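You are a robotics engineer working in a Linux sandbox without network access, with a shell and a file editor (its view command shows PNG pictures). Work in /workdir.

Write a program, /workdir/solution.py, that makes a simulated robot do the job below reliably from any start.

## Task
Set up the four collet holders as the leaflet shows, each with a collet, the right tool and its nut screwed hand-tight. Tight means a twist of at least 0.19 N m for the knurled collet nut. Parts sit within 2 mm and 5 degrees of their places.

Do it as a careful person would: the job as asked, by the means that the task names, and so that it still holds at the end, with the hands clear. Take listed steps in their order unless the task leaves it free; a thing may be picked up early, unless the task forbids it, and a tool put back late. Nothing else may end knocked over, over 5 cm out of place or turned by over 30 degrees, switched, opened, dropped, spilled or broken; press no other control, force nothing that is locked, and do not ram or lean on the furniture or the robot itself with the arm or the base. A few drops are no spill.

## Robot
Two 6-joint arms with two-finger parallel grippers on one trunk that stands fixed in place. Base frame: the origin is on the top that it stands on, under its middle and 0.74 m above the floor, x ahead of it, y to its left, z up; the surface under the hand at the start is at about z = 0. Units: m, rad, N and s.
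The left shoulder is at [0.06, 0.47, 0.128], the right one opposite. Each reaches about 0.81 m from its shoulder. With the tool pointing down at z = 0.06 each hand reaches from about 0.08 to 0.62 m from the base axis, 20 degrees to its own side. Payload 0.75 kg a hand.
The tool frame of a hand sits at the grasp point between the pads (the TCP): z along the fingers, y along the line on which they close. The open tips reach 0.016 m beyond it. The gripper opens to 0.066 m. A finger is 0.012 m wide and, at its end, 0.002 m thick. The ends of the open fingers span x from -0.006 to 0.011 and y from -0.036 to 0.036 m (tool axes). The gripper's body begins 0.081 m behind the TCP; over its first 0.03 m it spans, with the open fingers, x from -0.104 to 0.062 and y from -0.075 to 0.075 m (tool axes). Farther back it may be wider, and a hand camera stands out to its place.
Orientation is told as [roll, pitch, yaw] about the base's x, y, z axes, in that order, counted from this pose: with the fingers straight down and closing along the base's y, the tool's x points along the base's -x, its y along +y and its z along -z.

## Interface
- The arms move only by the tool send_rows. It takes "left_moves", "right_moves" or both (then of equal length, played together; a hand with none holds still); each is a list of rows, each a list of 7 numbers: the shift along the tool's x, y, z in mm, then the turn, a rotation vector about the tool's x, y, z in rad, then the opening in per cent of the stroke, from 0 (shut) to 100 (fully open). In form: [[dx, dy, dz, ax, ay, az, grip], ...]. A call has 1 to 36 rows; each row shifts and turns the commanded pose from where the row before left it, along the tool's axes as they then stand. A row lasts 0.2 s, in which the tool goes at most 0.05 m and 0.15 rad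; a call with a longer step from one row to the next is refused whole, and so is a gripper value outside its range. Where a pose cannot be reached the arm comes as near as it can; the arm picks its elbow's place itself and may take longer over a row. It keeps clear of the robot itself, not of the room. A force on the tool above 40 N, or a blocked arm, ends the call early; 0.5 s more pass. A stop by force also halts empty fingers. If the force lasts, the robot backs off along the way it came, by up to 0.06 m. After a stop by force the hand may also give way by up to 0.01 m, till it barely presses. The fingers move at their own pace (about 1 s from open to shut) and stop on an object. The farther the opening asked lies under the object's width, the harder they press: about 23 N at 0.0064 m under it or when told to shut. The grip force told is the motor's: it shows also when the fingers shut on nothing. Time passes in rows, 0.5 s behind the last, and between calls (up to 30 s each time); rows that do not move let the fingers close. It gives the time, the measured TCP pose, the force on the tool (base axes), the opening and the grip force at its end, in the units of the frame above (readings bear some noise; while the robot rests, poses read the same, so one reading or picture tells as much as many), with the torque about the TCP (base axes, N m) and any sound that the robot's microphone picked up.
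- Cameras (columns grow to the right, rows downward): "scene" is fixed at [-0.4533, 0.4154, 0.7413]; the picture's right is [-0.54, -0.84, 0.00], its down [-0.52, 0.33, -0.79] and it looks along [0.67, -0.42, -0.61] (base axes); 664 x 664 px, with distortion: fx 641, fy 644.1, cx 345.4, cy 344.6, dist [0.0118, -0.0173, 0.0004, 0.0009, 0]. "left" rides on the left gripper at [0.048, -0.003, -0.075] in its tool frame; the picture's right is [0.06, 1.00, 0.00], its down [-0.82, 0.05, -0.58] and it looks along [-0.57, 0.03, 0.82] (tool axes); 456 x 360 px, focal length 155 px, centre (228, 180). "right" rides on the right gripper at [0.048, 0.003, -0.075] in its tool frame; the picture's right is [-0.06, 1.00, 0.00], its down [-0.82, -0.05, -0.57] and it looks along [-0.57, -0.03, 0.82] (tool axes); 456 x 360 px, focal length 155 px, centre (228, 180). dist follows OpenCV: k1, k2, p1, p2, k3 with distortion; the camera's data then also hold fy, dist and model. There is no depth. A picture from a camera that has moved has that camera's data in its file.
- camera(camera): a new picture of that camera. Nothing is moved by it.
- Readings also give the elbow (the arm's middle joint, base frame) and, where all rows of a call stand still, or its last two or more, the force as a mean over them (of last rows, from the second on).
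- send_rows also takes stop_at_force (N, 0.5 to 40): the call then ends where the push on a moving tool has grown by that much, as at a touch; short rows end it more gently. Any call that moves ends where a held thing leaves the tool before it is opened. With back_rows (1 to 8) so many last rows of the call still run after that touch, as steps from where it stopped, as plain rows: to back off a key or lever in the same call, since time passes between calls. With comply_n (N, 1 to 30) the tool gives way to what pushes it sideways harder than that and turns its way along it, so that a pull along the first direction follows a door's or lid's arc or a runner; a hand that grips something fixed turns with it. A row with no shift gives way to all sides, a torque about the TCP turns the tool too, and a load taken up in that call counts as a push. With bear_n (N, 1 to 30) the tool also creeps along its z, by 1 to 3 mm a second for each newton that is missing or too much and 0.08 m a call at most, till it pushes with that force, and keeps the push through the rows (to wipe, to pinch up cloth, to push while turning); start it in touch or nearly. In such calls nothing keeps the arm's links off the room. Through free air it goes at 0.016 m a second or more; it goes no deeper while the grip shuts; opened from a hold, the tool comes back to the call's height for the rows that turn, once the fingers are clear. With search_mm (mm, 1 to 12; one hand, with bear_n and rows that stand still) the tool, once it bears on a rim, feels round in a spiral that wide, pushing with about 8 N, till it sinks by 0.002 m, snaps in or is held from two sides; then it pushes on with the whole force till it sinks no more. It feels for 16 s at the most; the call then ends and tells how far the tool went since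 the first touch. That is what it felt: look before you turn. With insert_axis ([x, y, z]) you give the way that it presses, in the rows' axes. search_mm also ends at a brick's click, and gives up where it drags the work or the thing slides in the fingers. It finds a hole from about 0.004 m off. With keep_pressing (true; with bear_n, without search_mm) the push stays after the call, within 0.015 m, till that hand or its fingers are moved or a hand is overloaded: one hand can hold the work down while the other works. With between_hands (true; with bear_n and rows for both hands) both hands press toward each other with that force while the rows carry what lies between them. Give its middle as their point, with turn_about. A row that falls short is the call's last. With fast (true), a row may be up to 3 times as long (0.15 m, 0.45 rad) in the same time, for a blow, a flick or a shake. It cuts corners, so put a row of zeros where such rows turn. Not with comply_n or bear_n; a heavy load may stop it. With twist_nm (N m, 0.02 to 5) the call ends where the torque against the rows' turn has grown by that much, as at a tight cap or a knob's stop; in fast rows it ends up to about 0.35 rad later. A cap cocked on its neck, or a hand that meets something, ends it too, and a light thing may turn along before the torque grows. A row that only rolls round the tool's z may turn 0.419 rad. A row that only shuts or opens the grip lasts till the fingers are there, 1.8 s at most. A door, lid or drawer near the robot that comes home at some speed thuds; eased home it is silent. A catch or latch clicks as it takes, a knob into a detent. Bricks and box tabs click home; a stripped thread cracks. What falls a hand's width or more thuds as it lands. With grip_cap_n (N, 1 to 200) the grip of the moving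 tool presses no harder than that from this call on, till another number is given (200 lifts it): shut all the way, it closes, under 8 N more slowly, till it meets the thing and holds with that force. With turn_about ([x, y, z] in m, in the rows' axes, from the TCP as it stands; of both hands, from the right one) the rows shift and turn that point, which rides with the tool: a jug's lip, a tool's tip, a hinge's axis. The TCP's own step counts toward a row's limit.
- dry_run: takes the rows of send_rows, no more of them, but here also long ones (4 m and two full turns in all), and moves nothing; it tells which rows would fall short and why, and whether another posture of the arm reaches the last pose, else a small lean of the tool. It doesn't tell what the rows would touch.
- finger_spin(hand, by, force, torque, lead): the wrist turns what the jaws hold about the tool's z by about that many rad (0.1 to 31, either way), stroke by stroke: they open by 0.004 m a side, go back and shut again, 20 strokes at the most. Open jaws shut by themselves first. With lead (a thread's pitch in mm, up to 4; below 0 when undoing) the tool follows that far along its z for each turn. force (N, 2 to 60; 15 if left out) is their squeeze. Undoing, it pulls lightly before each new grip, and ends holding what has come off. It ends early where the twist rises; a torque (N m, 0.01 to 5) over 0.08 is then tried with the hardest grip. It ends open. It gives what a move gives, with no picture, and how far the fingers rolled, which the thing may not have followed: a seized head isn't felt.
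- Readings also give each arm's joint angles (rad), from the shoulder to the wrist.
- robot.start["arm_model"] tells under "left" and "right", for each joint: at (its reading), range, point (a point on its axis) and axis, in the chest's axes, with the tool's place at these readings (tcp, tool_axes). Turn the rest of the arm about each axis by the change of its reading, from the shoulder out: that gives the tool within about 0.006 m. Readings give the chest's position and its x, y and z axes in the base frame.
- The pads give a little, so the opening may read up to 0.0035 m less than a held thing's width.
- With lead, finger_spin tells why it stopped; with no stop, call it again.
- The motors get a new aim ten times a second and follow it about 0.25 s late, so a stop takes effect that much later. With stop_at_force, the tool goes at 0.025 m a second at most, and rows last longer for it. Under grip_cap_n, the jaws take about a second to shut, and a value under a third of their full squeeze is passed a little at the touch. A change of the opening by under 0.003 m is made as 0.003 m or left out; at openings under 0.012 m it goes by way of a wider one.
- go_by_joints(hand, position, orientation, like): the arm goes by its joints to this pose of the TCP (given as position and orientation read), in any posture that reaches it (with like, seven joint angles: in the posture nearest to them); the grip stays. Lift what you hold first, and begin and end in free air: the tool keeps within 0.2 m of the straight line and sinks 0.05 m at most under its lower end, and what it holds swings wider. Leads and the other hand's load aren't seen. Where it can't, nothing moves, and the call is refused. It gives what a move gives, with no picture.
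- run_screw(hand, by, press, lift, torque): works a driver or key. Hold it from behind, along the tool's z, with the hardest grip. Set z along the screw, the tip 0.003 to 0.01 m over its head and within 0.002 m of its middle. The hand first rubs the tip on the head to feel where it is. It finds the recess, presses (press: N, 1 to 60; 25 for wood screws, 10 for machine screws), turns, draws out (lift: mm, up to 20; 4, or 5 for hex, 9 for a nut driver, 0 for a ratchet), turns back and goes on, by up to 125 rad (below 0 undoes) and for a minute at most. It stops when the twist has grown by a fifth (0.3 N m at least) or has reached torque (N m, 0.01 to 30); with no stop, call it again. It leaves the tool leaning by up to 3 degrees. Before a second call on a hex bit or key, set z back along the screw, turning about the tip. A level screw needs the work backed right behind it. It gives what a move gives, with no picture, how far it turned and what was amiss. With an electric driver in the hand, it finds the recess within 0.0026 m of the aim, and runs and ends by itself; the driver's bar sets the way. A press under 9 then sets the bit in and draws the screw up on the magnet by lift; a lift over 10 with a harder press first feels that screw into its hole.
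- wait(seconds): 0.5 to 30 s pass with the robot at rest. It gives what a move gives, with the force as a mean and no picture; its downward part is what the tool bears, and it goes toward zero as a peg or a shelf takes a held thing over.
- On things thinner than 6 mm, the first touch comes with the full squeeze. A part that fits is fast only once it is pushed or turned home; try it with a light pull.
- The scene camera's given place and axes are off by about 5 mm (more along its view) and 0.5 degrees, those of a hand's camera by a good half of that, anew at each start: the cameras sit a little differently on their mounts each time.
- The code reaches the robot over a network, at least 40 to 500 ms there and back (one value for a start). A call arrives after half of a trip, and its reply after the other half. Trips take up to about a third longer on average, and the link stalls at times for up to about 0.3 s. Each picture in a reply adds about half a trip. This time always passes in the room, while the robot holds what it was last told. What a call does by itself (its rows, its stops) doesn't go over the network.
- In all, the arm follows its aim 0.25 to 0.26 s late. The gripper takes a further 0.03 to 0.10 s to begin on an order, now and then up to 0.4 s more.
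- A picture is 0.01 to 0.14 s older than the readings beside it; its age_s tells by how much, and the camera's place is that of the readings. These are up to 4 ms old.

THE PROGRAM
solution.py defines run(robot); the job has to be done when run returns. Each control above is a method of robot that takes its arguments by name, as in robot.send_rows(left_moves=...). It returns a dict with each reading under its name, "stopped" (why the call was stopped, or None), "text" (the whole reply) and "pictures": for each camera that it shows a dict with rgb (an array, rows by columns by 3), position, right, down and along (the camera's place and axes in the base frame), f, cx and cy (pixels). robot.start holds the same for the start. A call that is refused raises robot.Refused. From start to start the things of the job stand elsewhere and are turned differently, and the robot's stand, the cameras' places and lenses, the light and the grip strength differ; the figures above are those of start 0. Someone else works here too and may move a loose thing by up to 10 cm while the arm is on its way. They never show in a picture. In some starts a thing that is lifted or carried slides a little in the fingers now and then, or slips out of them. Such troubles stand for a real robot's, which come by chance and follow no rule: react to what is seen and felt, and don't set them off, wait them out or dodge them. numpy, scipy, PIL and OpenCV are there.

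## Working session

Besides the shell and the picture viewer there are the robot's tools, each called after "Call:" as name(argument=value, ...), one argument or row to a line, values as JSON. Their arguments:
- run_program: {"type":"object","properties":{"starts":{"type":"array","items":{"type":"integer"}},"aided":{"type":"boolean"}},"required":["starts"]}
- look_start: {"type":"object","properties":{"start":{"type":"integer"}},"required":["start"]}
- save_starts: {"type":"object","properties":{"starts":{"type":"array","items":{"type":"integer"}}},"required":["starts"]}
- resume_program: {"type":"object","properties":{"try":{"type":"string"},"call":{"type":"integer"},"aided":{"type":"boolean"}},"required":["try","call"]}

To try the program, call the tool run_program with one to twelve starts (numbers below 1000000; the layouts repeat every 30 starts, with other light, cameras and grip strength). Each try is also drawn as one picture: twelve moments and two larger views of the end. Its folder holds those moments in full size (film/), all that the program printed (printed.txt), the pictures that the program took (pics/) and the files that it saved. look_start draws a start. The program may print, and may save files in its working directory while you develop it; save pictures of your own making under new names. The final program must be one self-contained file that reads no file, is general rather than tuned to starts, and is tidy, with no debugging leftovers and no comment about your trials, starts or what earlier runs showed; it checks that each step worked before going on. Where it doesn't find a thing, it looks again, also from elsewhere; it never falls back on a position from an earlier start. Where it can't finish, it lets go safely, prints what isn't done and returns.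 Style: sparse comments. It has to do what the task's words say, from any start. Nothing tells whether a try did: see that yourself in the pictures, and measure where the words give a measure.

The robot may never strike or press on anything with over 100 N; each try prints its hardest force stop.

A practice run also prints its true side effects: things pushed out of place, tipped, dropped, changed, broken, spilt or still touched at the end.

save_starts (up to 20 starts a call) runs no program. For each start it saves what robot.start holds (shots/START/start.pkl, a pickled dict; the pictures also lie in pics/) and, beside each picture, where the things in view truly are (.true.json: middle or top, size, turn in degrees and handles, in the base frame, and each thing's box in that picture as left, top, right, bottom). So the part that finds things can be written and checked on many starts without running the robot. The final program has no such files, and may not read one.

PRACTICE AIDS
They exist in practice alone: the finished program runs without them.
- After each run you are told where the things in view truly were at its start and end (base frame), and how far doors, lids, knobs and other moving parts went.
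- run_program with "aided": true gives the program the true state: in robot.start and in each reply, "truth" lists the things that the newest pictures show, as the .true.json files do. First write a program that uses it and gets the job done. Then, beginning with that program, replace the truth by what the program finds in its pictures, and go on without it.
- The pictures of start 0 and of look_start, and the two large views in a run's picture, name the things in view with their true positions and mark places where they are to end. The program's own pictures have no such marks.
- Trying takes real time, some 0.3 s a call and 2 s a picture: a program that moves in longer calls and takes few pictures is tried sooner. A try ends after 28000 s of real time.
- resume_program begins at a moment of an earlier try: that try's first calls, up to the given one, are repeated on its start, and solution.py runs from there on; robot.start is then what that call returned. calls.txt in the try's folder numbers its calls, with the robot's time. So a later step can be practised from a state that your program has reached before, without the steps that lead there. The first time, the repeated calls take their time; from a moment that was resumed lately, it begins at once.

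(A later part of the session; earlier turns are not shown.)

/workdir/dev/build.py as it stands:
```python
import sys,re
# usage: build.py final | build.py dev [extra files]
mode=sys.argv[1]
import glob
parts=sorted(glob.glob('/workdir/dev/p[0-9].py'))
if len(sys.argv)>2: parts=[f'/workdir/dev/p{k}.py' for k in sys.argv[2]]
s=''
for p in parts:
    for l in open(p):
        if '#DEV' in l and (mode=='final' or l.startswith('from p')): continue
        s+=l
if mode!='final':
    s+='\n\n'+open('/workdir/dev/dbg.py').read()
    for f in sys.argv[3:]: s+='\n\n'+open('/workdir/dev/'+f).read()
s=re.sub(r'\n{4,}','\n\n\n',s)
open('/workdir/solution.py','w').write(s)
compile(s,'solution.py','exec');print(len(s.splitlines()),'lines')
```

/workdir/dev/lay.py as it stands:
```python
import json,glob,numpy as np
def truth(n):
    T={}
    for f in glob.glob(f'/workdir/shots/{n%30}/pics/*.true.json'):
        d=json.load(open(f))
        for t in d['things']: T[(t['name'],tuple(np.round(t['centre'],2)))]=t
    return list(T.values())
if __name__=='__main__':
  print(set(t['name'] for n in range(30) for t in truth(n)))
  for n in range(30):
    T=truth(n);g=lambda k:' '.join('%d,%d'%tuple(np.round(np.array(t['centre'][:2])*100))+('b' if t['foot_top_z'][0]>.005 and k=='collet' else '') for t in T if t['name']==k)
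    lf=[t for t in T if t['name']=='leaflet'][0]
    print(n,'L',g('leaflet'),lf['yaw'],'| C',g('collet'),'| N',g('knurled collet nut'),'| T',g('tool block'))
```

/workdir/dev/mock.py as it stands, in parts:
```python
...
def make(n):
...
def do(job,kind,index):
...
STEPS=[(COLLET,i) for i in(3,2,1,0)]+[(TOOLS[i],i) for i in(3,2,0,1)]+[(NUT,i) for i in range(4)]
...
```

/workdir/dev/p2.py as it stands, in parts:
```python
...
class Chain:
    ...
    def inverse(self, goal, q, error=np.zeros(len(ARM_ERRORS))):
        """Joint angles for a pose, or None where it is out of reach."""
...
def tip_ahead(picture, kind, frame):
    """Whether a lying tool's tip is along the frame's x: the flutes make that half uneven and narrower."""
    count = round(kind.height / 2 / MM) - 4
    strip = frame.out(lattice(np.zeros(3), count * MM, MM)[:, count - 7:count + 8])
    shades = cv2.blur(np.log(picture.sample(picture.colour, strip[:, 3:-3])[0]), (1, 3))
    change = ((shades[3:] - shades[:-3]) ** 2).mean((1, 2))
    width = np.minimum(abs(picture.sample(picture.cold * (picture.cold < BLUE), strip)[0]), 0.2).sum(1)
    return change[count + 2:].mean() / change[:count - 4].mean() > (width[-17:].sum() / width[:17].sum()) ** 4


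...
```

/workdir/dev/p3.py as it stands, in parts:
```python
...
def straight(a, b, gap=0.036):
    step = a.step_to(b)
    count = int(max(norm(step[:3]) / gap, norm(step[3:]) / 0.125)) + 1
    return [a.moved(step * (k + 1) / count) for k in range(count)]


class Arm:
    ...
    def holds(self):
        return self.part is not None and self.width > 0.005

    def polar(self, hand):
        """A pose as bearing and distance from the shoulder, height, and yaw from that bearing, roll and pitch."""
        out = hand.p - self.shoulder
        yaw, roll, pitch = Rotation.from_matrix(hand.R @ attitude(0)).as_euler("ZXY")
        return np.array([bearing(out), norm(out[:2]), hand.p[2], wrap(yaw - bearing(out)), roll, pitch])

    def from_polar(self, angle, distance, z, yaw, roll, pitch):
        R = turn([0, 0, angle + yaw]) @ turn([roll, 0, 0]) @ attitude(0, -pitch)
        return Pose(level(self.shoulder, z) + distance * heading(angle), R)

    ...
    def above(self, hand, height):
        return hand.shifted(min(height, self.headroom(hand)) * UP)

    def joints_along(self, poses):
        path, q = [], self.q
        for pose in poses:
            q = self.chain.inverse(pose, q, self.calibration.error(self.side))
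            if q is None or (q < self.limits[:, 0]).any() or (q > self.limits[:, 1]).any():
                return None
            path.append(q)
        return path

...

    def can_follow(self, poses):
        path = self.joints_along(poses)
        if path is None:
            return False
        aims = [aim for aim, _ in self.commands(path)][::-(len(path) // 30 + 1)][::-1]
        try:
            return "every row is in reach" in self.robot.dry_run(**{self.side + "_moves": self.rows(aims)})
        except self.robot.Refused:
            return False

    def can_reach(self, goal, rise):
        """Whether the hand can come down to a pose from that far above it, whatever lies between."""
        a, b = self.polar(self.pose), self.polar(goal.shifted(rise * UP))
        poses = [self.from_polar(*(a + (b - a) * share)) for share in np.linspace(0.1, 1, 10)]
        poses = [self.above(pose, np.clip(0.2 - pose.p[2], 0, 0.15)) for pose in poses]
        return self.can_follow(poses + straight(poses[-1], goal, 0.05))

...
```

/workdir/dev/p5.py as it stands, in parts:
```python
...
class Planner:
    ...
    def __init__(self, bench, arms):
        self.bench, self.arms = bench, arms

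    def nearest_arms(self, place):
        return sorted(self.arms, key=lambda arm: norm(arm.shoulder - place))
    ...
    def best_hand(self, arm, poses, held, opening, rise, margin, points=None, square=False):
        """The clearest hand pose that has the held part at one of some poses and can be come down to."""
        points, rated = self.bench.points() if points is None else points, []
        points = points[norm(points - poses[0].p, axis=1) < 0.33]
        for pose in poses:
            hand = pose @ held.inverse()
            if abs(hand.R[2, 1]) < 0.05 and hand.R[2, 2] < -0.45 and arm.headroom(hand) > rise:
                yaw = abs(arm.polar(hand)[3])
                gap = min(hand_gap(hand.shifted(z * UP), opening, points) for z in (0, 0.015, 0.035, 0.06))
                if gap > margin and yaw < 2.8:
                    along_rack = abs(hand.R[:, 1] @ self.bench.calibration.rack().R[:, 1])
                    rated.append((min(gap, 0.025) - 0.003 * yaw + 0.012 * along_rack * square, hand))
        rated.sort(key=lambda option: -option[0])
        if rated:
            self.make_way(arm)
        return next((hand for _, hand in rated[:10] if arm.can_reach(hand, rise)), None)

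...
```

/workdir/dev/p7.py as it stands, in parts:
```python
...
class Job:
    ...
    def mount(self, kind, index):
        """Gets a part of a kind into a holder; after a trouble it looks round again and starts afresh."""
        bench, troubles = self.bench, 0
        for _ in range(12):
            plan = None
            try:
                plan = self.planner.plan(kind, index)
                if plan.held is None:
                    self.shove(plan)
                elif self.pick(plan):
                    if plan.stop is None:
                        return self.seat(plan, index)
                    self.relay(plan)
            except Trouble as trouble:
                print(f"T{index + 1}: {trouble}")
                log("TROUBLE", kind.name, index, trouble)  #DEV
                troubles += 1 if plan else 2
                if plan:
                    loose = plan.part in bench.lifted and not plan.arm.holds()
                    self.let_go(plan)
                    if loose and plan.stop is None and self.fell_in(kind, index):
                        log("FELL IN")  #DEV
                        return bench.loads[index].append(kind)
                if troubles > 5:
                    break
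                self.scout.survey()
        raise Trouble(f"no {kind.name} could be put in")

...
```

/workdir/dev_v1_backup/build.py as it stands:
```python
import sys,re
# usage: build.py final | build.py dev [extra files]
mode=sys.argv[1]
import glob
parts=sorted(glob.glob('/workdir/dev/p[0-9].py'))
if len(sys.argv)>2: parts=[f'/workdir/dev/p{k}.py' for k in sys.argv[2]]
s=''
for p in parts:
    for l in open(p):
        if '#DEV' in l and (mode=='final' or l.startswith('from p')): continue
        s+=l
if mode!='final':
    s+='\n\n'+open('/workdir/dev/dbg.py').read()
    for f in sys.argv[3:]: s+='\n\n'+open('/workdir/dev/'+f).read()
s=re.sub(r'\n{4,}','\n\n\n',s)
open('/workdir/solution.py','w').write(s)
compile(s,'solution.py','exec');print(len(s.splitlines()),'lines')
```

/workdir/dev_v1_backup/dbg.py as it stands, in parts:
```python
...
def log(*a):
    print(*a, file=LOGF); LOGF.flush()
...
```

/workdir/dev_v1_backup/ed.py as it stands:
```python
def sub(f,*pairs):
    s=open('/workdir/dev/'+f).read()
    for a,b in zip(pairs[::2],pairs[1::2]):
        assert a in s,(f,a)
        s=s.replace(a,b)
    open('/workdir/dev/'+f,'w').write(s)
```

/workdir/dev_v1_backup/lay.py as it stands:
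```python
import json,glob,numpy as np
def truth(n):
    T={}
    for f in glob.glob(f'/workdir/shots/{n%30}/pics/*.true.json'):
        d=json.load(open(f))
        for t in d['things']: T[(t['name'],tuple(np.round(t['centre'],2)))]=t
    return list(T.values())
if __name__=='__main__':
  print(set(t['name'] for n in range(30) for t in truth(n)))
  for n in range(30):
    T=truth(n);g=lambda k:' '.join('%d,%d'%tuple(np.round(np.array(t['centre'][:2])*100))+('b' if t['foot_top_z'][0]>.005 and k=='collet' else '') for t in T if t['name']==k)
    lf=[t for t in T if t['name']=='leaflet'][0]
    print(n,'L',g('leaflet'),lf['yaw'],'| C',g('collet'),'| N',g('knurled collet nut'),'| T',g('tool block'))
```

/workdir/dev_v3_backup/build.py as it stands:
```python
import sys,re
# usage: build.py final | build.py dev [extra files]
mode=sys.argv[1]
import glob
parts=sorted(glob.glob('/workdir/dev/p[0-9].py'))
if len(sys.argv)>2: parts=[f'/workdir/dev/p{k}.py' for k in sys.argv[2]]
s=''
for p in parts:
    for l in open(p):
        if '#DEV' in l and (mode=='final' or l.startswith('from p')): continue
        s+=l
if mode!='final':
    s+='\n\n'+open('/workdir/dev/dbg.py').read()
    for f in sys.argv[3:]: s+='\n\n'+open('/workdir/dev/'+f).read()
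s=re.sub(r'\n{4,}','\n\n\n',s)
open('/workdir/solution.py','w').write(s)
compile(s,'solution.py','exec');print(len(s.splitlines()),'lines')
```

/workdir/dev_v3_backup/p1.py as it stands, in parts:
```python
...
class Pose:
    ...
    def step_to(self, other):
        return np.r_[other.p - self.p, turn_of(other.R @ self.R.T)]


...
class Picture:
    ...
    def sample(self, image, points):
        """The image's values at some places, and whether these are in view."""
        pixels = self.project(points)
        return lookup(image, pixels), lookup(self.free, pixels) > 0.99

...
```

View /workdir/runs/029_start39/film.png

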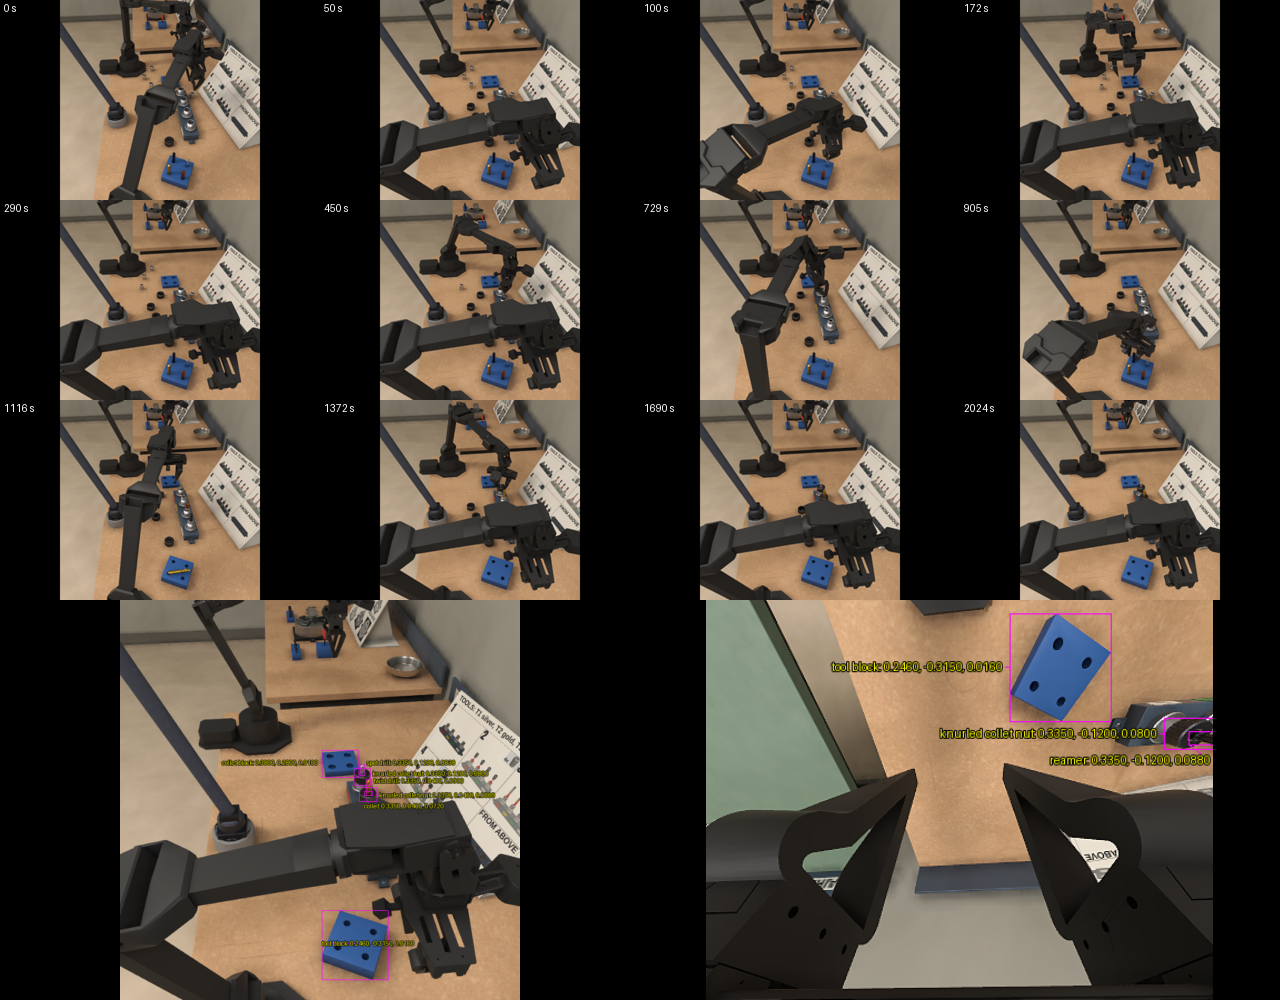

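```bash
cd /workdir && sed -n '118,129p;205,217p;563,596p' runs/029_start33/log.txt | cut -c1-210; grep -n "PLAN nut 3\|TROUBLE nut 3" -A0 runs/029_start33/log.txt | cut -c1-200
```

```text
PLAN collet 3 left posture 0 stop None lean 38 at [319.43 193.22   9.99] take [ 17.   0. -38.] put [ 26.09   0.   -38.  ] gaps 17 15
  #78 send_rows l 23  t 132.3 p [311.6 185.5 107.2] F [0.2, -0.9, 3.9] w 0.0451 0.1  tw 0.14 
  fit frame pic 79 score 0.81 seen 34 x [0.9  0.55 0.35] sd [1.04 0.45 1.23]
TRUTH located 1 collet centre-mine [-0.01 -1.45 -0.34] tilt 0 mine 0 at [0.324, 0.196, 0.027]
  fit frame pic 79 score 0.12 seen 67 x [ 2.43 -3.83  0.28] sd [0.68 0.96 0.87]
  fit frame pic 79 score 0.21 seen 35 x [-2.17  3.34 -0.1 ] sd [0.43 0.82 0.95]
  #80 send_rows l 4  t 134.7 p [312.8 193.2  67.9] F [-1.6, -1.2, 3.7] w 0.0451 0.1  tw 0.19 
  fit frame pic 81 score 0.65 seen 34 x [ 0.59  0.13 -0.51] sd [1.08 0.59 0.77]
TRUTH near collet centre-mine [-0.6  -1.57  0.17] tilt 0 mine 0 at [0.324, 0.196, 0.027]
TROUBLE collet 3 a pose is out of reach
  #82 send_rows l 1  t 136.4 p [312.3 193.7  66.2] F [-1.2, 1.9, 0.5] w 0.0451 0.0  tw -0.2 
  #83 send_rows l 3  t 138.3 p [312.4 193.7 118. ] F [1.5, -2.0, -4.1] w 0.0451 0.1  tw 0.12 
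PLAN collet 3 left posture 0 stop None lean 38 at [318.43 193.4    9.94] take [ 17.09   0.   -38.  ] put [ 26.09   0.   -38.  ] gaps 18 15
  #135 send_rows l 23  t 216.8 p [311.2 194.8 100.9] F [0.2, -0.1, 3.8] w 0.0451 0.1  tw 0.15 
  fit frame pic 136 score 0.79 seen 35 x [ 2.48 -0.11  0.05] sd [1.15 0.63 1.26]
TRUTH located 1 collet centre-mine [-0.59 -0.97  0.01] tilt 0 mine 0 at [0.324, 0.196, 0.027]
  fit frame pic 136 score 0.14 seen 66 x [-7.02 -8.76  0.84] sd [0.29 1.29 0.88]
  fit frame pic 136 score 0.25 seen 34 x [ 3.03  9.55 -0.43] sd [0.44 0.84 0.93]
  fit frame pic 136 score 0.13 seen 35 x [-4.53  2.02 -0.16] sd [0.23 1.12 0.96]
  #137 send_rows l 3  t 219.1 p [313.9 192.8  68.8] F [-2.0, -1.7, 2.2] w 0.0451 0.1  tw 0.08 
  #138 send_rows l 1  t 220.3 p [312.9 192.2  68. ] F [0.5, -0.9, 3.2] w 0.0451 0.0  tw 0.23 
  fit frame pic 139 score 0.65 seen 34 x [ 0.34 -0.26 -0.19] sd [1.13 0.61 0.81]
TRUTH near collet centre-mine [-0.93 -0.71  0.2 ] tilt 0 mine 0 at [0.324, 0.196, 0.027]
TROUBLE collet 3 a pose is out of reach
  #140 send_rows l 1  t 222.1 p [312.7 192.3  67.6] F [0.1, -1.6, 3.2] w 0.0451 0.0  tw 0.21 
PLAN collet 3 left posture 0 stop None lean 38 at [319.92 192.96   9.89] take [-28.44   0.   -38.  ] put [ 26.09   0.   -38.  ] gaps 17 15
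  #367 send_rows l 23  t 554.5 p [320.7 194.1 104.2] F [1.8, 0.0, 3.3] w 0.0451 0.1  tw -0.17 
  fit frame pic 368 score 0.74 seen 35 x [0.15 1.29 1.03] sd [0.4  0.94 1.19]
TRUTH located 1 collet centre-mine [ 0.25 -1.92 -0.92] tilt 0 mine 0 at [0.324, 0.196, 0.027]
  fit frame pic 368 score 0.26 seen 35 x [-3.76  8.3  -0.38] sd [0.45 1.13 0.95]
  #369 send_rows l 4  t 556.8 p [322.9 200.4  67.5] F [1.9, -0.4, 2.7] w 0.0451 0.2  tw -0.2 
  fit frame pic 370 score 0.70 seen 34 x [ 0.73 -0.32 -0.18] sd [0.41 1.1  0.78]
TRUTH near collet centre-mine [-0.48 -1.6  -0.74] tilt 0 mine 0 at [0.324, 0.196, 0.027]
  #371 send_rows l 2  t 558.7 p [323.9 202.3  46.7] F [1.0, -0.2, 3.4] w 0.0451 0.1  tw -0.18 
  fit frame pic 372 score 0.58 seen 34 x [ 0.22 -0.17 -0.32] sd [0.44 1.07 0.47]
TRUTH located collet centre-mine [-0.7  -1.44 -0.42] tilt 0 mine 0 at [0.324, 0.196, 0.027]
  #373 send_rows l 1  t 560.8 p [321.4 202.4  43.8] F [-1.3, 0.9, 2.8] w 0.0451 0.0  tw 0.08 
  #374 send_rows l 1  t 562.0 p [322.  202.4  44.1] F [0.5, 0.3, -1.5] w 0.0451 0.0  tw -0.23 
  #375 send_rows l 1  t 563.1 p [323.2 202.7  44.4] F [-0.4, -0.6, -5.4] w 0.0451 0.1  tw 0.09 
  #376 send_rows l 1  t 564.2 p [322.8 201.9  47.6] F [-0.4, -0.4, -4.8] w 0.0451 0.0  tw 0.14 
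  #377 send_rows l 1  t 565.3 p [323.3 200.4  46.8] F [1.7, 0.2, 3.5] w 0.0451 0.2  tw -0.22 
  #378 send_rows l 1  t 566.4 p [322.8 203.7  44.4] F [-2.2, 0.9, 1.9] w 0.0451 0.0  tw 0.13 
  #379 send_rows l 1  t 568.0 p [323.1 204.1  44.1] F [-0.6, 0.5, 3.4] w 0.0234 32.8  tw 0.07 
  fit frame pic 380 score 0.58 seen 27 x [ 1.11  0.28 -0.44] sd [0.54 1.23 0.48]
held [-2.52  0.    0.36] y 0.3 w 0.0234
TRUTH gripped collet centre-mine [-0.56 -1.65  0.03] tilt 1 mine 0 at [0.325, 0.196, 0.027]
  #381 send_rows l 5  t 571.1 p [323.3 203.9  90.4] F [-1.8, -0.7, 0.1] w 0.0 25.2 stopped in row 5 (left hand): the held thing left the tool; the commanded pose is now the measured one tw 0.08 
TROUBLE collet 3 stopped in row 5 (left hand): the held thing left the tool; the commanded pose is now the measured one
  #382 send_rows l 1  t 572.8 p [323.4 204.8  89.6] F [-0.3, 0.7, -1.8] w 0.0455 0.0  tw 0.01 
  #383 send_rows l 3  t 574.3 p [321.5 204.3 138.4] F [0.6, -0.8, -5.5] w 0.0455 0.1  tw 0.18 
  #385 send_rows l 22  t 580.0 p [303.7 471.9 281.3] F [-0.8, -0.5, -5.5] w 0.0455 0.0  tw -0.03 
  #387 send_rows r 25  t 586.7 p [ 280.2 -170.1  116.7] F [0.3, -0.1, 2.8] w 0.0451 0.0  tw 0.02 
  fit rack pic 388 score 0.70 seen 258 x [ 0.99  0.03  0.09 -0.46  3.89 -3.85] sd [0.21 0.18 0.19 2.43 3.37 1.48]
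  fit rack pic 389 score 0.71 seen 257 x [ 0.08  0.09  0.24  0.41  0.94 -0.98] sd [0.19 0.16 0.17 2.16 3.02 1.31]
  fit frame pic 389 score 0.29 seen 37 x [-0.09 -0.05  0.9 ] sd [0.76 0.36 1.53]
SEATFIT collet [-0.09 -0.05  0.9 ] 0.29
GAVE UP 3 no collet could be put in
  #395 send_rows r 25  t 596.2 p [ 298.4 -465.2  279.7] F [5.7, -0.4, 4.3] w 0.0451 0.0  tw -0.01 
PLAN collet 2 left posture 0 stop None lean -20 at [230.83 184.65  -0.06] take [58.28  0.   20.  ] put [-141.28    0.     20.  ] gaps 15 16
2100:PLAN nut 3 right posture 0 stop None lean -0 at [ 167.21 -213.96    0.29] take [37.58  0.    0.  ] put [-38.28   0.     0.  ] gaps 36 28
--
2122:TROUBLE nut 3 the nut slipped out
--
2168:PLAN nut 3 left posture 2 stop 1 lean -136 at [ 112.65 -239.99    0.46] take [ -4.28   0.   -44.  ] put [119.1   0.   36. ] gaps 28 13
--
2214:PLAN nut 3 left posture 1 stop 0 lean 59 at [174. 112.   0.] take [-61.08   0.    31.  ] put [-15.18   0.   -49.  ] gaps 17 14
--
2247:TROUBLE nut 3 a pose is out of reach
--
2250:TROUBLE nut 3 no nut was found
--
2270:PLAN nut 3 right posture 0 stop None lean -0 at [149.41 -23.56   0.2 ] take [11.31  0.    0.  ] put [-38.28   0.     0.  ] gaps 36 28
```

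```bash
cd /workdir && grep -n "class Chain" -A62 dev/p2.py; grep -n "self.colour" dev/p1.py; grep -n "def sample" -A12 dev/p1.py; grep -n "def lookup" -A10 dev/p1.py
```

```text
16:class Chain:
17-    """An arm's kinematics, as read or with given errors."""
18-
19-    def __init__(self, start, side):
20-        model, chest = start["arm_model"][side], np.array(start["chest position"])
21-        self.zero = np.array(model["at"])[JOINTS]
22-        self.range = np.array(model["range"])[JOINTS]
23-        self.points = np.array(model["point"])[JOINTS] + chest
24-        self.axes = unit(np.array(model["axis"], float)[JOINTS])
25-        self.tool = Pose(model["tcp"] + chest, Rotation.from_matrix(np.transpose(model["tool_axes"])).as_matrix())
26-
27-    def forward(self, q, error=np.zeros(len(ARM_ERRORS))):
28-        """The hand's pose, its slopes by the errors (the first six are also those by the joints), and the joints."""
29-        link, points, axes = Pose(np.zeros(3), np.eye(3)), np.empty((6, 3)), np.empty((6, 3))
30-        for i, angle in enumerate(q + error[:6] - self.zero):
31-            points[i], axes[i] = link.out(self.points[i]), link.R @ self.axes[i]
32-            R = turn(self.axes[i] * angle)
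33-            link = link @ Pose(self.points[i] - R @ self.points[i], R)
34-        hand = link @ self.tool
35-        slopes = np.zeros((6, len(error)))
36-        slopes[:, :6] = np.c_[cross(axes, hand.p - points), axes].T
37-        slopes[:3, 6:9] = np.eye(3)
38-        slopes[:3, 9:11] = unit(points[[2, 4]] - points[[1, 2]]).T
39-        slopes[:3, 11:14] = slopes[3:, 14:17] = hand.R
40-        slopes[:, 17:] = np.eye(6)
41-        return hand.moved(slopes[:, 6:] @ error[6:]), slopes, points
42-
43-    def inverse(self, goal, q, error=np.zeros(len(ARM_ERRORS))):
44-        """Joint angles for a pose, or None where it is out of reach."""
45-        for _ in range(25):
46-            hand, slopes, _ = self.forward(q, error)
47-            miss, J = hand.step_to(goal), slopes[:, :6]
48-            if abs(miss).max() < 2e-6:
49-                return q
50-            step = np.linalg.solve(J.T @ J + 1e-6 * np.eye(6), J.T @ miss)
51-            q = q + step * min(1, 0.5 / abs(step).max())
52-        return None
53-
54-
55-class Calibration:
56-    """Kalman filter over the rack's place and both arms' errors, fed by sightings of the rack."""
57-
58-    def __init__(self):
59-        count = len(ARM_ERRORS)
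60-        self.parts = {"left": slice(3, 3 + count), "right": slice(3 + count, 3 + 2 * count)}
61-        self.x = np.r_[0.3, np.zeros(2 + 2 * count)]
62-        self.P = np.diag(np.r_[0.3, 0.3, 1.0, ARM_ERRORS, ARM_ERRORS] ** 2)
63-        self.seen_from = {}
64-
65-    def rack(self):
66-        return standing(*self.x[:3])
67-
68-    def error(self, side):
69-        return self.x[self.parts[side]]
70-
71-    def wander(self, side, hand):
72-        """Forgets the part of the error that belongs to the place of the last sighting."""
73-        step = self.seen_from.get(side, hand).step_to(hand)
74-        kept = np.exp(-0.02 - norm(step[:3]) / 0.15 - norm(step[3:]))
75-        local = np.arange(-6, 0) + self.parts[side].stop
76-        self.x[local] *= kept
77-        self.P[local] *= kept
78-        self.P[:, local] *= kept
280:        self.colour = rgb / (np.median(rgb[wood], 0) if wood.sum() > 500 else np.float32([200, 155, 110]))
281:        self.light = self.colour.mean(2)
282:        self.cold = (self.colour[..., 2] - self.colour[..., 0]) / (self.colour[..., 2] + self.colour[..., 0])
317:        view, own = copy(self), np.median(lookup(self.colour, self.pixels(points)), 0)
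318:        view.colour = np.repeat(0.8 * np.tanh(2 * norm(self.colour - own, axis=2, keepdims=True)), 3, 2)
339:        step = lookup(self.colour, pixels + reach * normals) - lookup(self.colour, pixels - reach * normals)
137:def samples(points, tangents, weight, contrast):
138-    out = np.empty((len(points), 8))
139-    out[:, :3], out[:, 3:6], out[:, 6], out[:, 7] = points, tangents, weight, contrast
140-    return out
141-
142-
143-def segment(a, b, count, weight=1.0, contrast=ANY):
144-    a, b = np.asarray(a, float), np.asarray(b, float)
145-    return samples(a + (b - a) * (np.arange(count)[:, None] + 0.5) / count, unit(b - a), weight, contrast)
146-
147-
148-def ring(centre, radius, count, weight=1.0, contrast=ANY):
149-    angle = np.arange(count) * 2 * np.pi / count
--
322:    def sample(self, image, points):
323-        """The image's values at some places, and whether these are in view."""
324-        pixels = self.project(points)
325-        return lookup(image, pixels), lookup(self.free, pixels) > 0.99
326-
327-    def steepness(self, points):
328-        """The sine of the angle from which some places are seen, or 0 where any is out of view."""
329-        return unit(self.pose.p - points.mean(0))[2] * self.sample(self.light, points)[1].all()
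330-
331-    def trace(self, outline, frame):
332-        """Pixels and outward normals of an outline whose frame is given in camera axes."""
333-        points = frame.out(outline[:, :3])
334-        pixels = self.pixels(points)
264:def lookup(image, pixels):
265-    flat = pixels.reshape(-1, 2).astype(np.float32)
266-    count = len(flat)
267-    flat = np.resize(flat, (count // 1024 + 1, 1024, 2))
268-    values = cv2.remap(image, flat, None, cv2.INTER_LINEAR)
269-    return values.reshape(-1, *image.shape[2:])[:count].reshape(*pixels.shape[:-1], *image.shape[2:])
270-
271-
272-class Picture:
273-    """A hand camera's picture, with its colours taken relative to the bench top."""
274-
```

```bash
cd /workdir && grep -n -B12 "TROUBLE collet 1 stopped" runs/029_start31/log.txt | cut -c1-170 | grep -v "fit frame"; grep -n "PLAN collet" runs/029_start31/log.txt | cut -c1-170; echo; sed -n '2232,2252p' runs/029_start33/log.txt | cut -c1-170 | grep -v "fit frame"; echo;  grep -n -B16 "fell short" runs/029_start36/log.txt | cut -c1-170 | grep -v "fit frame"; sed -n 274,284p dev/p1.py
```

```text
381-  #247 send_rows l 4  t 384.5 p [137.3 318.1  66.9] F [-0.8, -0.6, 2.4] w 0.0451 0.0  tw 0.0 
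383-TRUTH near collet centre-mine [1.25 1.23 0.94] tilt 0 mine 0 at [0.139, 0.319, 0.027]
384-  #249 send_rows l 2  t 386.1 p [137.9 318.3  47.4] F [0.2, -0.9, 2.4] w 0.0451 0.2  tw -0.03 
386-TRUTH located collet centre-mine [1.29 0.32 1.43] tilt 0 mine 0 at [0.139, 0.319, 0.027]
387-  #251 send_rows l 1  t 387.9 p [137.6 318.5  46.5] F [1.2, -2.1, 8.2] w 0.0237 32.7  tw 0.01 
389-held [-0.43  0.   -1.34] y 0.0 w 0.0237
390-TRUTH gripped collet centre-mine [1.47 0.92 0.6 ] tilt 1 mine 0 at [0.139, 0.319, 0.027]
391-  #253 send_rows l 5  t 390.9 p [137.8 318.9  93.3] F [0.5, -0.5, 0.0] w 0.0 25.8 stopped in row 5 (left hand): the held thing left the tool; the commanded pose is no
392:TROUBLE collet 1 stopped in row 5 (left hand): the held thing left the tool; the commanded pose is now the measured one
112:PLAN collet 3 left posture 0 stop None lean 20 at [262.49 174.91  -0.12] take [-49.55   0.   -20.  ] put [ 28.16   0.   -20.  ] gaps 30 15
271:PLAN collet 3 left posture 0 stop None lean 20 at [185.04 194.76  -0.03] take [  5.58   0.   -20.  ] put [ 28.13   0.   -20.  ] gaps 48 15
323:PLAN collet 2 left posture 0 stop None lean -0 at [277.08 243.12  -0.05] take [1.25 0.   0.  ] put [55.48  0.    0.  ] gaps 33 16
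374:PLAN collet 1 left posture 0 stop None lean -0 at [136.78 317.12   9.72] take [3.28 0.   0.  ] put [52.27  0.    0.  ] gaps 20 16
507:PLAN collet 1 left posture 0 stop None lean -0 at [138.45 318.27   9.69] take [2.62 0.   0.  ] put [52.27  0.    0.  ] gaps 21 16
644:PLAN collet 1 left posture 0 stop None lean -0 at [142.14 295.7    9.68] take [4.71 0.   0.  ] put [52.27  0.    0.  ] gaps 21 16
696:PLAN collet 0 left posture 1 stop 0 lean -42 at [297.47 215.57   0.  ] take [-135.37    0.    -40.  ] put [ 0.  0. 32.] gaps 26 33
737:PLAN collet 0 left posture 0 stop None lean -0 at [333.08 338.08  -0.18] take [-4.18  0.    0.  ] put [47.88  0.    0.  ] gaps 98 16

  #1714 send_rows l 1  t 2463.6 p [152.8 -11.3  28.4] F [2.4, -6.8, -6.6] w 0.0403 32.8  tw 0.08 
  #1715 send_rows l 1  t 2464.7 p [153.2 -12.4  23.3] F [0.1, -2.1, 2.9] w 0.0403 32.8  tw 0.09 
   lower z 11.2 push 3.2 off [-0.03 -1.1 ] tilt [0.66 0.27]
  #1716 send_rows l 1  t 2465.7 p [152.3 -10.8  19.9] F [-2.4, 4.6, 2.5] w 0.0403 32.6  tw 0.04 
   lower z 7.6 push 2.7 off [-1.45  0.58] tilt [-0.06 -0.37]
  #1717 send_rows l 1  t 2466.9 p [152.9 -10.5  16.5] F [-0.7, 5.9, 2.4] w 0.0403 32.5  tw -0.2 
   lower z 3.4 push 1.4 off [-0.43  1.35] tilt [-0.45 -0.09]
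  #1718 send_rows l 1  t 2468.0 p [153.7 -11.4  16.3] F [-0.9, 6.6, 3.8] w 0.0403 32.5  tw -0.04 
   lower z 4.4 push 5.5 off [ 0.06 -0.41] tilt [-0.06  0.03]
  #1719 send_rows l 1  t 2469.1 p [153.9 -12.5  16. ] F [-1.1, 4.8, 5.5] w 0.0403 33.2  tw 0.07 
   lower z 4.0 push 8.1 off [ 0.95 -1.5 ] tilt [0.32 0.31]
  #1720 send_rows l 1  t 2470.2 p [154.  -12.7  16. ] F [-1.6, 6.6, 8.3] w 0.0403 32.5  tw 0.04 
   lower z 3.1 push 10.2 off [ 0.95 -1.33] tilt [0.23 0.21]
  #1721 send_rows l 1  t 2471.3 p [154.  -12.5  16.3] F [1.3, -2.1, -5.1] w 0.0403 33.2  tw -0.09 
  #1722 send_rows l 1  t 2473.1 p [154.4 -12.8  16.6] F [0.7, -1.2, 0.1] w 0.0581 0.1  tw -0.04 
TROUBLE nut 3 a pose is out of reach
  #1723 send_rows l 1  t 2474.3 p [154.4 -12.7  16.6] F [0.5, -1.4, 0.1] w 0.0581 0.0  tw -0.03 
GAVE UP 3 a pose is out of reach
TROUBLE nut 3 no nut was found
  #1725 send_rows l 24  t 2480.4 p [308.7 121.3 269.1] F [-0.9, 1.9, -0.7] w 0.0661 0.0  tw 0.0 
  #1728 send_rows l 19  t 2486.3 p [242.8  13.6 246.2] F [7.1, -17.7, 8.2] w 0.0661 0.1  tw 0.03 

1552-PEAK 0.38
1553-STROKE turned 18.7 twist 0.38 snug True
1554-  #1175 send_rows l 1  t 1449.0 p [178.7 119.2  92.3] F [0.5, -0.3, -0.5] w 0.052 0.1  tw 0.04 
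1555-  #1176 send_rows l 1  t 1449.7 p [178.7 119.1  92.3] F [1.2, -1.1, -0.7] w 0.052 0.0  tw 0.04 
1556-  #1177 send_rows l 2  t 1450.7 p [176.4 117.3 117.1] F [0.8, -1.7, -5.0] w 0.052 0.1  tw 0.0 
1557-TIGHT turned 18.7 peaks [0.38]
1558-  fit rack pic 1178 score 0.74 seen 72 x [ 0.53  0.37 -0.8  -0.63 -2.89  1.22] sd [0.25 0.27 0.77 4.29 3.91 2.43]
1560-SEATFIT nut [-0.44 -0.05  0.49] 0.70
1561-TRUTH tight knurled collet nut centre-mine [0.38 0.   0.  ] tilt 0 mine 0 at [0.185, 0.12, 0.08]
1562-  #1181 send_rows l 30  t 1458.0 p [329.8 449.3 300.8] F [4.6, -0.2, 4.9] w 0.052 0.0  tw 0.05 
1563-PLAN nut 1 left posture 0 stop None lean -10 at [99.71 30.55  0.12] take [-94.8   0.   10. ] put [58.75  0.   10.  ] gaps 22 27
1564-  #1190 send_rows l 35  t 1466.9 p [101.4  70.2  72.7] F [0.1, -0.4, 3.1] w 0.0581 0.0  tw 0.05 
1566-TRUTH located 1 knurled collet nut centre-mine [-0.97 -0.53 -1.54] tilt 0 mine 0 at [0.105, 0.026, 0.012]
1567-  #1192 send_rows l 4  t 1468.2 p [102.2  50.8  59.7] F [-0.2, 8.9, 1.0] w 0.0581 0.0  tw 0.01 
1568:TROUBLE nut 1 the arm fell short

    def __init__(self, data, width):
        self.f, self.centre = data["f"], np.array([data["cx"], data["cy"]]) - 0.5
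        self.width = width
        rgb = cv2.GaussianBlur(data["rgb"].astype(np.float32), (0, 0), 0.5) + 4
        wood = (rgb[..., 0] > 1.3 * rgb[..., 2]) & (rgb[..., 0] > rgb[..., 1]) & (rgb[..., 1] > 70)
        self.colour = rgb / (np.median(rgb[wood], 0) if wood.sum() > 500 else np.float32([200, 155, 110]))
        self.light = self.colour.mean(2)
        self.cold = (self.colour[..., 2] - self.colour[..., 0]) / (self.colour[..., 2] + self.colour[..., 0])
        self.free = np.zeros(rgb.shape[:2], np.float32)
        self.free[2:-2, 2:-2] = 1
```

```bash
cd /workdir && cat dev/mock.py | head -80; ls runs/029_start33 | head -20 | tr '\n' ' '
```

```text
import sys,pickle,time;sys.path.insert(0,'/workdir/dev')
import builtins
VERB=[0]
builtins.log=lambda *a:print(*a) if VERB[0] else None
builtins.say=builtins.trace=builtins.keep=lambda *a,**k:None
from p7 import *
from lay import truth
np.set_printoptions(suppress=True,precision=0,linewidth=220)
NAMES={'collet':COLLET,'knurled collet nut':NUT,**{k.name.split(' ',1)[1]:k for k in TOOLS}}
class Robot:
    class Refused(Exception):pass
    def __init__(s,n): s.start=pickle.load(open(f'/workdir/shots/{n}/start.pkl','rb'));s.n=0
    def dry_run(s,**k): s.n+=1;return "every row is in reach"
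def play(self,commands):
    self.rows([a for a,_ in commands])
    self.aim,self.slack=commands[-1];self.q=self.aim-self.slack
Arm.play=play;Arm.look=lambda s:None
def make(n):
    r=Robot(n);job=Job(r);b=job.bench;T=truth(n);job.robot=r
    b.calibration.x[:3]=RACKS[n%30]
    for t in T:
        c=np.array(t['centre'])
        if t['name']=='leaflet':
            f=standing(*c[:2],(t['yaw']%180-90)*DEG);b.leaflet=f@standing(-.0965,0)
        elif 'block' in t['name']: b.blocks[TOOL_BLOCK if 'tool' in t['name'] else COLLET_BLOCK]=standing(*c[:2],t['yaw']*DEG)
        elif t['name'] in NAMES:
            b.parts.append(Part(NAMES[t['name']],standing(*c[:2],z=t['foot_top_z'][0])) if t['tilt']<10 else Part(COLLET,standing(*c[:2],-.09),LYING))
    return job
def do(job,kind,index):
    b,P=job.bench,job.planner;out=''
    for _ in range(8):
        p=P.plan(kind,index);arm=p.arm;arm.opening=opening_for(kind)
        if p.held is None:
            P.travel(arm,arm.above(p.take,.07));arm.move(p.take);arm.move(p.put);arm.rise(.07);d=unit(p.put.p-p.take.p)
            f=p.part.frame;off=f.into(p.take.out(PAD))[0];end=abs(d@f.R[:,0])<.7 and abs(off)>.25*kind.height
            if end:
                far=f.p-np.sign(off)*f.R[:,0]*kind.height/2;ax=unit(f.p+off*f.R[:,0]+SHOVE*d-far)
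                p.part.frame=standing(*(far+ax*kind.height/2)[:2],bearing(ax*np.sign(off)))
            else: p.part.frame=f.shifted(SHOVE*d)
            out+='S%s>'%('x' if abs(d@f.R[:,0])>.7 else 'e' if end else 'y');continue
        g=[1000*hand_gap(h,opening_for(kind),b.points(p.part)) for h in(p.take,p.put)]
        P.travel(arm,arm.above(p.take,headway(p.part,p.take)+.035),p.part);arm.move(p.take);b.parts.remove(p.part)
        arm.part,arm.gripped,arm.opening,arm.width=p.part,p.held,0,2*kind.radius;arm.rise(.045)
        out+='%s%.0f%s'%(arm.side[0],np.arctan2(-p.held.R[0,2],-p.held.R[2,2])/DEG,'' if min(g)>12 else '(%.0f,%.0f)'%tuple(g))
        P.travel(arm,arm.above(p.put,.06 if p.stop is not None else b.rim(index)+(.041 if kind in FLUTED else .026)-kind.seat));arm.move(p.put);arm.part=None;arm.opening=opening_for(kind);arm.rise(.02)
        if p.stop is None: b.loads[index].append(kind);return out
        pose=p.put@p.held;b.parts.append(Part(kind,standing(*pose.out(kind.height/2*UP)[:2],bearing(pose.R[:,2])),p.stop));b.parts[-1].laid_out=True;out+='>'
    raise Trouble('loop '+out)
STEPS=[(COLLET,i) for i in(3,2,1,0)]+[(TOOLS[i],i) for i in(3,2,0,1)]+[(NUT,i) for i in range(4)]
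RACKS=pickle.load(open('/workdir/dev/racks.pkl','rb'))
if __name__=='__main__':
  for n in eval(sys.argv[1]):
    job=make(n);t0=time.time();o=[]
    for kind,i in STEPS:
        try: o.append(do(job,kind,i))
        except Trouble as t: o.append('!'+str(t));job.arms[0].part=job.arms[1].part=None
    print(n,' '.join(o),'%.0fs %d'%(time.time()-t0,job.robot.n),flush=True)
calls.txt f005.jpg f008.jpg f011.jpg f014.jpg f031.jpg f034.jpg f037.jpg f040.jpg f052.jpg f055.jpg f058.jpg f079.jpg f081.jpg f1000.jpg f1003.jpg f1006.jpg f1032.jpg f109.jpg f112.jpg 
```

```bash
cd /workdir/dev && cat > t52.py <<'EOF'
from mock import *
np.set_printoptions(precision=3)
import mock
rows=[]
for n in range(0,30):
    job=make(n);P=job.planner;plan0=P.plan
    def plan(kind,index):
        p=plan0(kind,index);arm=p.arm
        for nm,h in(('take',p.take),('put',p.put)):
            a,b=arm.polar(arm.pose),arm.polar(h);q=arm.q
            for s in np.linspace(.1,1,10):
                q2=arm.chain.inverse(arm.above(arm.from_polar(*(a+(b-a)*s)),0),q);q=q if q2 is None else q2
            m=np.minimum(q-arm.limits[:,0],arm.limits[:,1]-q)
            if m.min()<.12: print(n,kind.name,index,nm,arm.side,'joint',m.argmin(),'%.3f'%m.min(),q,flush=True)
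        return p
    P.plan=plan
    for kind,i in STEPS:
        try: do(job,kind,i)
        except Trouble as t: job.arms[0].part=job.arms[1].part=None
print(job.arms[0].limits.T)
EOF
OMP_NUM_THREADS=1 timeout 560 python3 t52.py
```

```text
3 collet 3 take left joint 4 0.022 [ 0.938  0.007  2.406 -1.169  0.272  1.488]
8 collet 3 take left joint 4 0.120 [ 1.009  0.007  2.376 -0.702  0.37   1.096]
9 collet 3 take left joint 4 0.075 [ 0.903 -0.348  2.744  0.666  0.325 -0.997]
14 collet 2 take left joint 4 0.043 [ 0.737  0.287  1.991  0.708  0.293 -0.935]
20 collet 2 take left joint 4 0.062 [ 0.938  0.271  2.063 -0.939  0.312  1.248]
21 collet 2 take left joint 4 0.119 [ 1.016  0.224  2.09  -0.938  0.369  1.304]
22 collet 2 take left joint 4 0.059 [ 0.88   0.032  2.295  0.277  0.309 -0.41 ]
24 collet 3 take left joint 4 0.107 [ 0.749 -0.044  2.469  1.205  0.357 -1.643]
25 collet 3 take left joint 4 0.059 [ 0.996  0.136  2.273 -1.165  0.309  1.529]
27 collet 3 take left joint 4 0.039 [ 0.657  0.12   2.221  0.226  0.289 -0.328]
28 collet 3 take left joint 4 0.006 [ 0.922  0.028  2.348 -0.272  0.256  0.381]
[[-3.024 -1.785  0.065 -3.024  0.25  -3.024]
 [ 3.024  1.192  3.077  3.024  2.169  3.024]]
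```

```bash
cd /workdir/dev && OMP_NUM_THREADS=1 timeout 500 python3 mock.py "range(0,30)" > /tmp/mock_before.txt 2>&1; python3 - <<'EOF'
from ed import sub
sub('p3.py', '''    def joints_along(self, poses):
''', '''    def allows(self, q, spare=0.0):
        return (q > self.limits[:, 0] + spare).all() and (q < self.limits[:, 1] - spare).all()

    def joints_along(self, poses):
''', "            if q is None or (q < self.limits[:, 0]).any() or (q > self.limits[:, 1]).any():\n", "            if q is None or not self.allows(q):\n",
'''    def can_follow(self, poses):
        path = self.joints_along(poses)
        if path is None:
''', '''    def can_follow(self, poses, spare=0.0):
        """Whether the arm can go along some poses, with some room for corrections left in its joints at the end."""
        path = self.joints_along(poses)
        if path is None or not self.allows(np.array(path[-2:]), spare):
''', "        return self.can_follow(poses + straight(poses[-1], goal, 0.05))", "        return self.can_follow(poses + straight(poses[-1], goal, 0.05), 0.1)")
sub('p2.py', "np.log(picture.sample(picture.colour, strip[:, 3:-3])[0])", "np.log(picture.sample(picture.colour, strip[:, 3:-3])[0] + 0.01)")
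sub('p5.py', "        self.bench, self.arms = bench, arms\n", "        self.bench, self.arms = bench, arms\n        self.failed = []                # hand poses at which a step went wrong\n",
'''                    rated.append((min(gap, 0.025) - 0.003 * yaw + 0.012 * along_rack * square, hand))
''', '''                    tried = sum(norm(hand.step_to(other) * [50, 50, 50, 3, 3, 3]) < 1 for other in self.failed)
                    rated.append((min(gap, 0.025) - 0.003 * yaw + 0.012 * (along_rack * square - tried), hand))
''')
sub('p7.py', '''                    loose = plan.part in bench.lifted and not plan.arm.holds()
''', '''                    loose = plan.part in bench.lifted and not plan.arm.holds()
                    if not loose:
                        self.planner.failed.append(plan.put if plan.arm.holds() else plan.take)
''')
EOF
cat /tmp/mock_before.txt | cut -c1-110
```

```text
0 l10 l-0 l-0 l-0 r-0 r-0 r38 r20 l-0 l-10 l-0 r-0 10s 95
1 l20 l-0 l-0 l-0 r-0 r-0 r20 r-0 l-0 l-10 r-10 r-0 10s 99
2 l10 l-0 l-0 l-0 r-0 r-0 r38 r20 l-0 l-0 l-0 r-0 8s 93
3 l38 l-20 l-0 l-0 r-0 r-0 r20 r-0 l-0 r-0 r-0 r-0 11s 111
4 l10 l-0 l-0 l-0 r-0 r-0 l38 r20 l-0 l-10 l-0 r-0 9s 94
5 l30 l-0 l-0 l-0 r-0 r-0 r30 r10 l-0 l-0 r-0 r30 8s 97
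6 l20 l-0 l-0 l-0 r-0 r-0 r20 r-0 l-0 l-10 r-0 r-0 8s 95
7 r30 l20 l-0 l-0 r-0 r-0 r20 r-0 l-0 r-0 r-0 r-0 9s 100
8 l30 l10 l-0 l-0 r-0 r-0 r30 r20 l-0 l-0 r-0 r-0 7s 96
9 l30 l10 l-0 l-0 r-0 r-0 r30 r20 l-0 l-0 r-0 r-0 10s 105
10 r-0 r10 l20 l-0 r-0 r-0 r10 r-0 l-0 r-0 r-0 r-10 7s 87
11 r10 l20 l-0 l-0 r-0 r-0 r20 r-0 l-0 r-0 r-10 r-0 8s 91
12 r20 l20 l-0 l-0 r-0 r-0 r20 r-0 l-0 r-0 r-0 r-0 7s 91
13 l30 l10 l-0 l-0 r-0 r-0 r30 r20 l-0 l-0 r-0 r-0 8s 96
14 r-0 l38 l20 l-0 r-0 r-0 r10 r-0 l-0 r-0 r-0 r-0 7s 91
15 r-0 r38 l20 l-0 r-0 r-0 r10 r-0 l-0 r-0 r-10 r-0 7s 91
16 l20 l-0 l-0 l-0 r-0 r10 r45 r30 l-0 l-10 l-0 r-0 8s 100
17 r20 l20 l-0 l-0 r-0 r-0 r20 r-0 l-0 r-0 r-0 r-0 7s 91
18 l38 l20 l-0 !no collet was found r-0 r-0 r-10 r-0 l-0 r-10 r-0 r-0 10s 92
19 r20 l30 l-0 l-0 r-0 r-0 r30 r10 l-10 l-0 r-0 r-0 9s 100
20 r-0 l38 l20 l-0 r-0 r-0 r10 r-0 l-0 r-0 r-10 r-0 8s 93
21 r10 l38 r20 l-0 r-0 r-0 r10 r-0 l-0 r-0 r-0 r-0 7s 92
22 r20 l30 l-0 l-0 r-0 r-0 r-0 r-0 l-0 r-0 r-0 r-0 8s 89
23 l20 l-0 l-0 l-0 r-0 r10 l30 r30 l-0 l-0 l-0 r-10 8s 97
24 l38 l20 l-0 l-78>l-42>l-0 r-0 r-0 r20 r-0 l-10 r-0 r-0 r-0 9s 111
25 l38 l20 l-0 l-0 r-0 r-0 r20 r-0 l-0 r-0 r-0 r-0 9s 95
26 r38 l20 l-0 l-0 r-0 r-0 r20 r-0 l-0 l-10 r-0 r-10 7s 101
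27 l30 l10 l-0 l-0 r-0 r-0 r30 r20 l-0 l-0 r-0 r-0 8s 96
28 l30 l10 l-0 l-0 r-0 r-0 r30 r20 l-0 l-0 r-0 r-0 9s 96
29 r20 l-0 l-0 l-0 r-0 r-0 r30 r10 l-0 l-0 r-10 r-0 8s 93
```

```bash
cd /workdir/dev && OMP_NUM_THREADS=1 timeout 570 python3 mock.py "range(0,30)" > /tmp/mock_after.txt 2>&1; diff <(sed 's/ [0-9]*s [0-9]*$//' /tmp/mock_before.txt) <(sed 's/ [0-9]*s [0-9]*$//' /tmp/mock_after.txt) | grep '^>' | cut -c1-120; wc -l /tmp/mock_after.txt
```

```text
30 /tmp/mock_after.txt
```

```bash
cd /workdir/dev && sed -i 's/for n in range(0,30):/for n in (3,9,14,20,22,25,27,28):/' t52.py && OMP_NUM_THREADS=1 timeout 500 python3 t52.py; cd .. && python3 dev/build.py final && python3 dev/unused.py; awk 'length>120' solution.py | wc -l; grep -n "DEV\|log(\|say(\|trace(\"" solution.py | grep -v "np.log" | head; python3 -m pyflakes solution.py 2>/dev/null | head; cp solution.py dev/final_v4.py
```

```text
[[-3.024 -1.785  0.065 -3.024  0.25  -3.024]
 [ 3.024  1.192  3.077  3.024  2.169  3.024]]
1988 lines
unused ['COLDER', '__matmul__']
undefined set()
0
```

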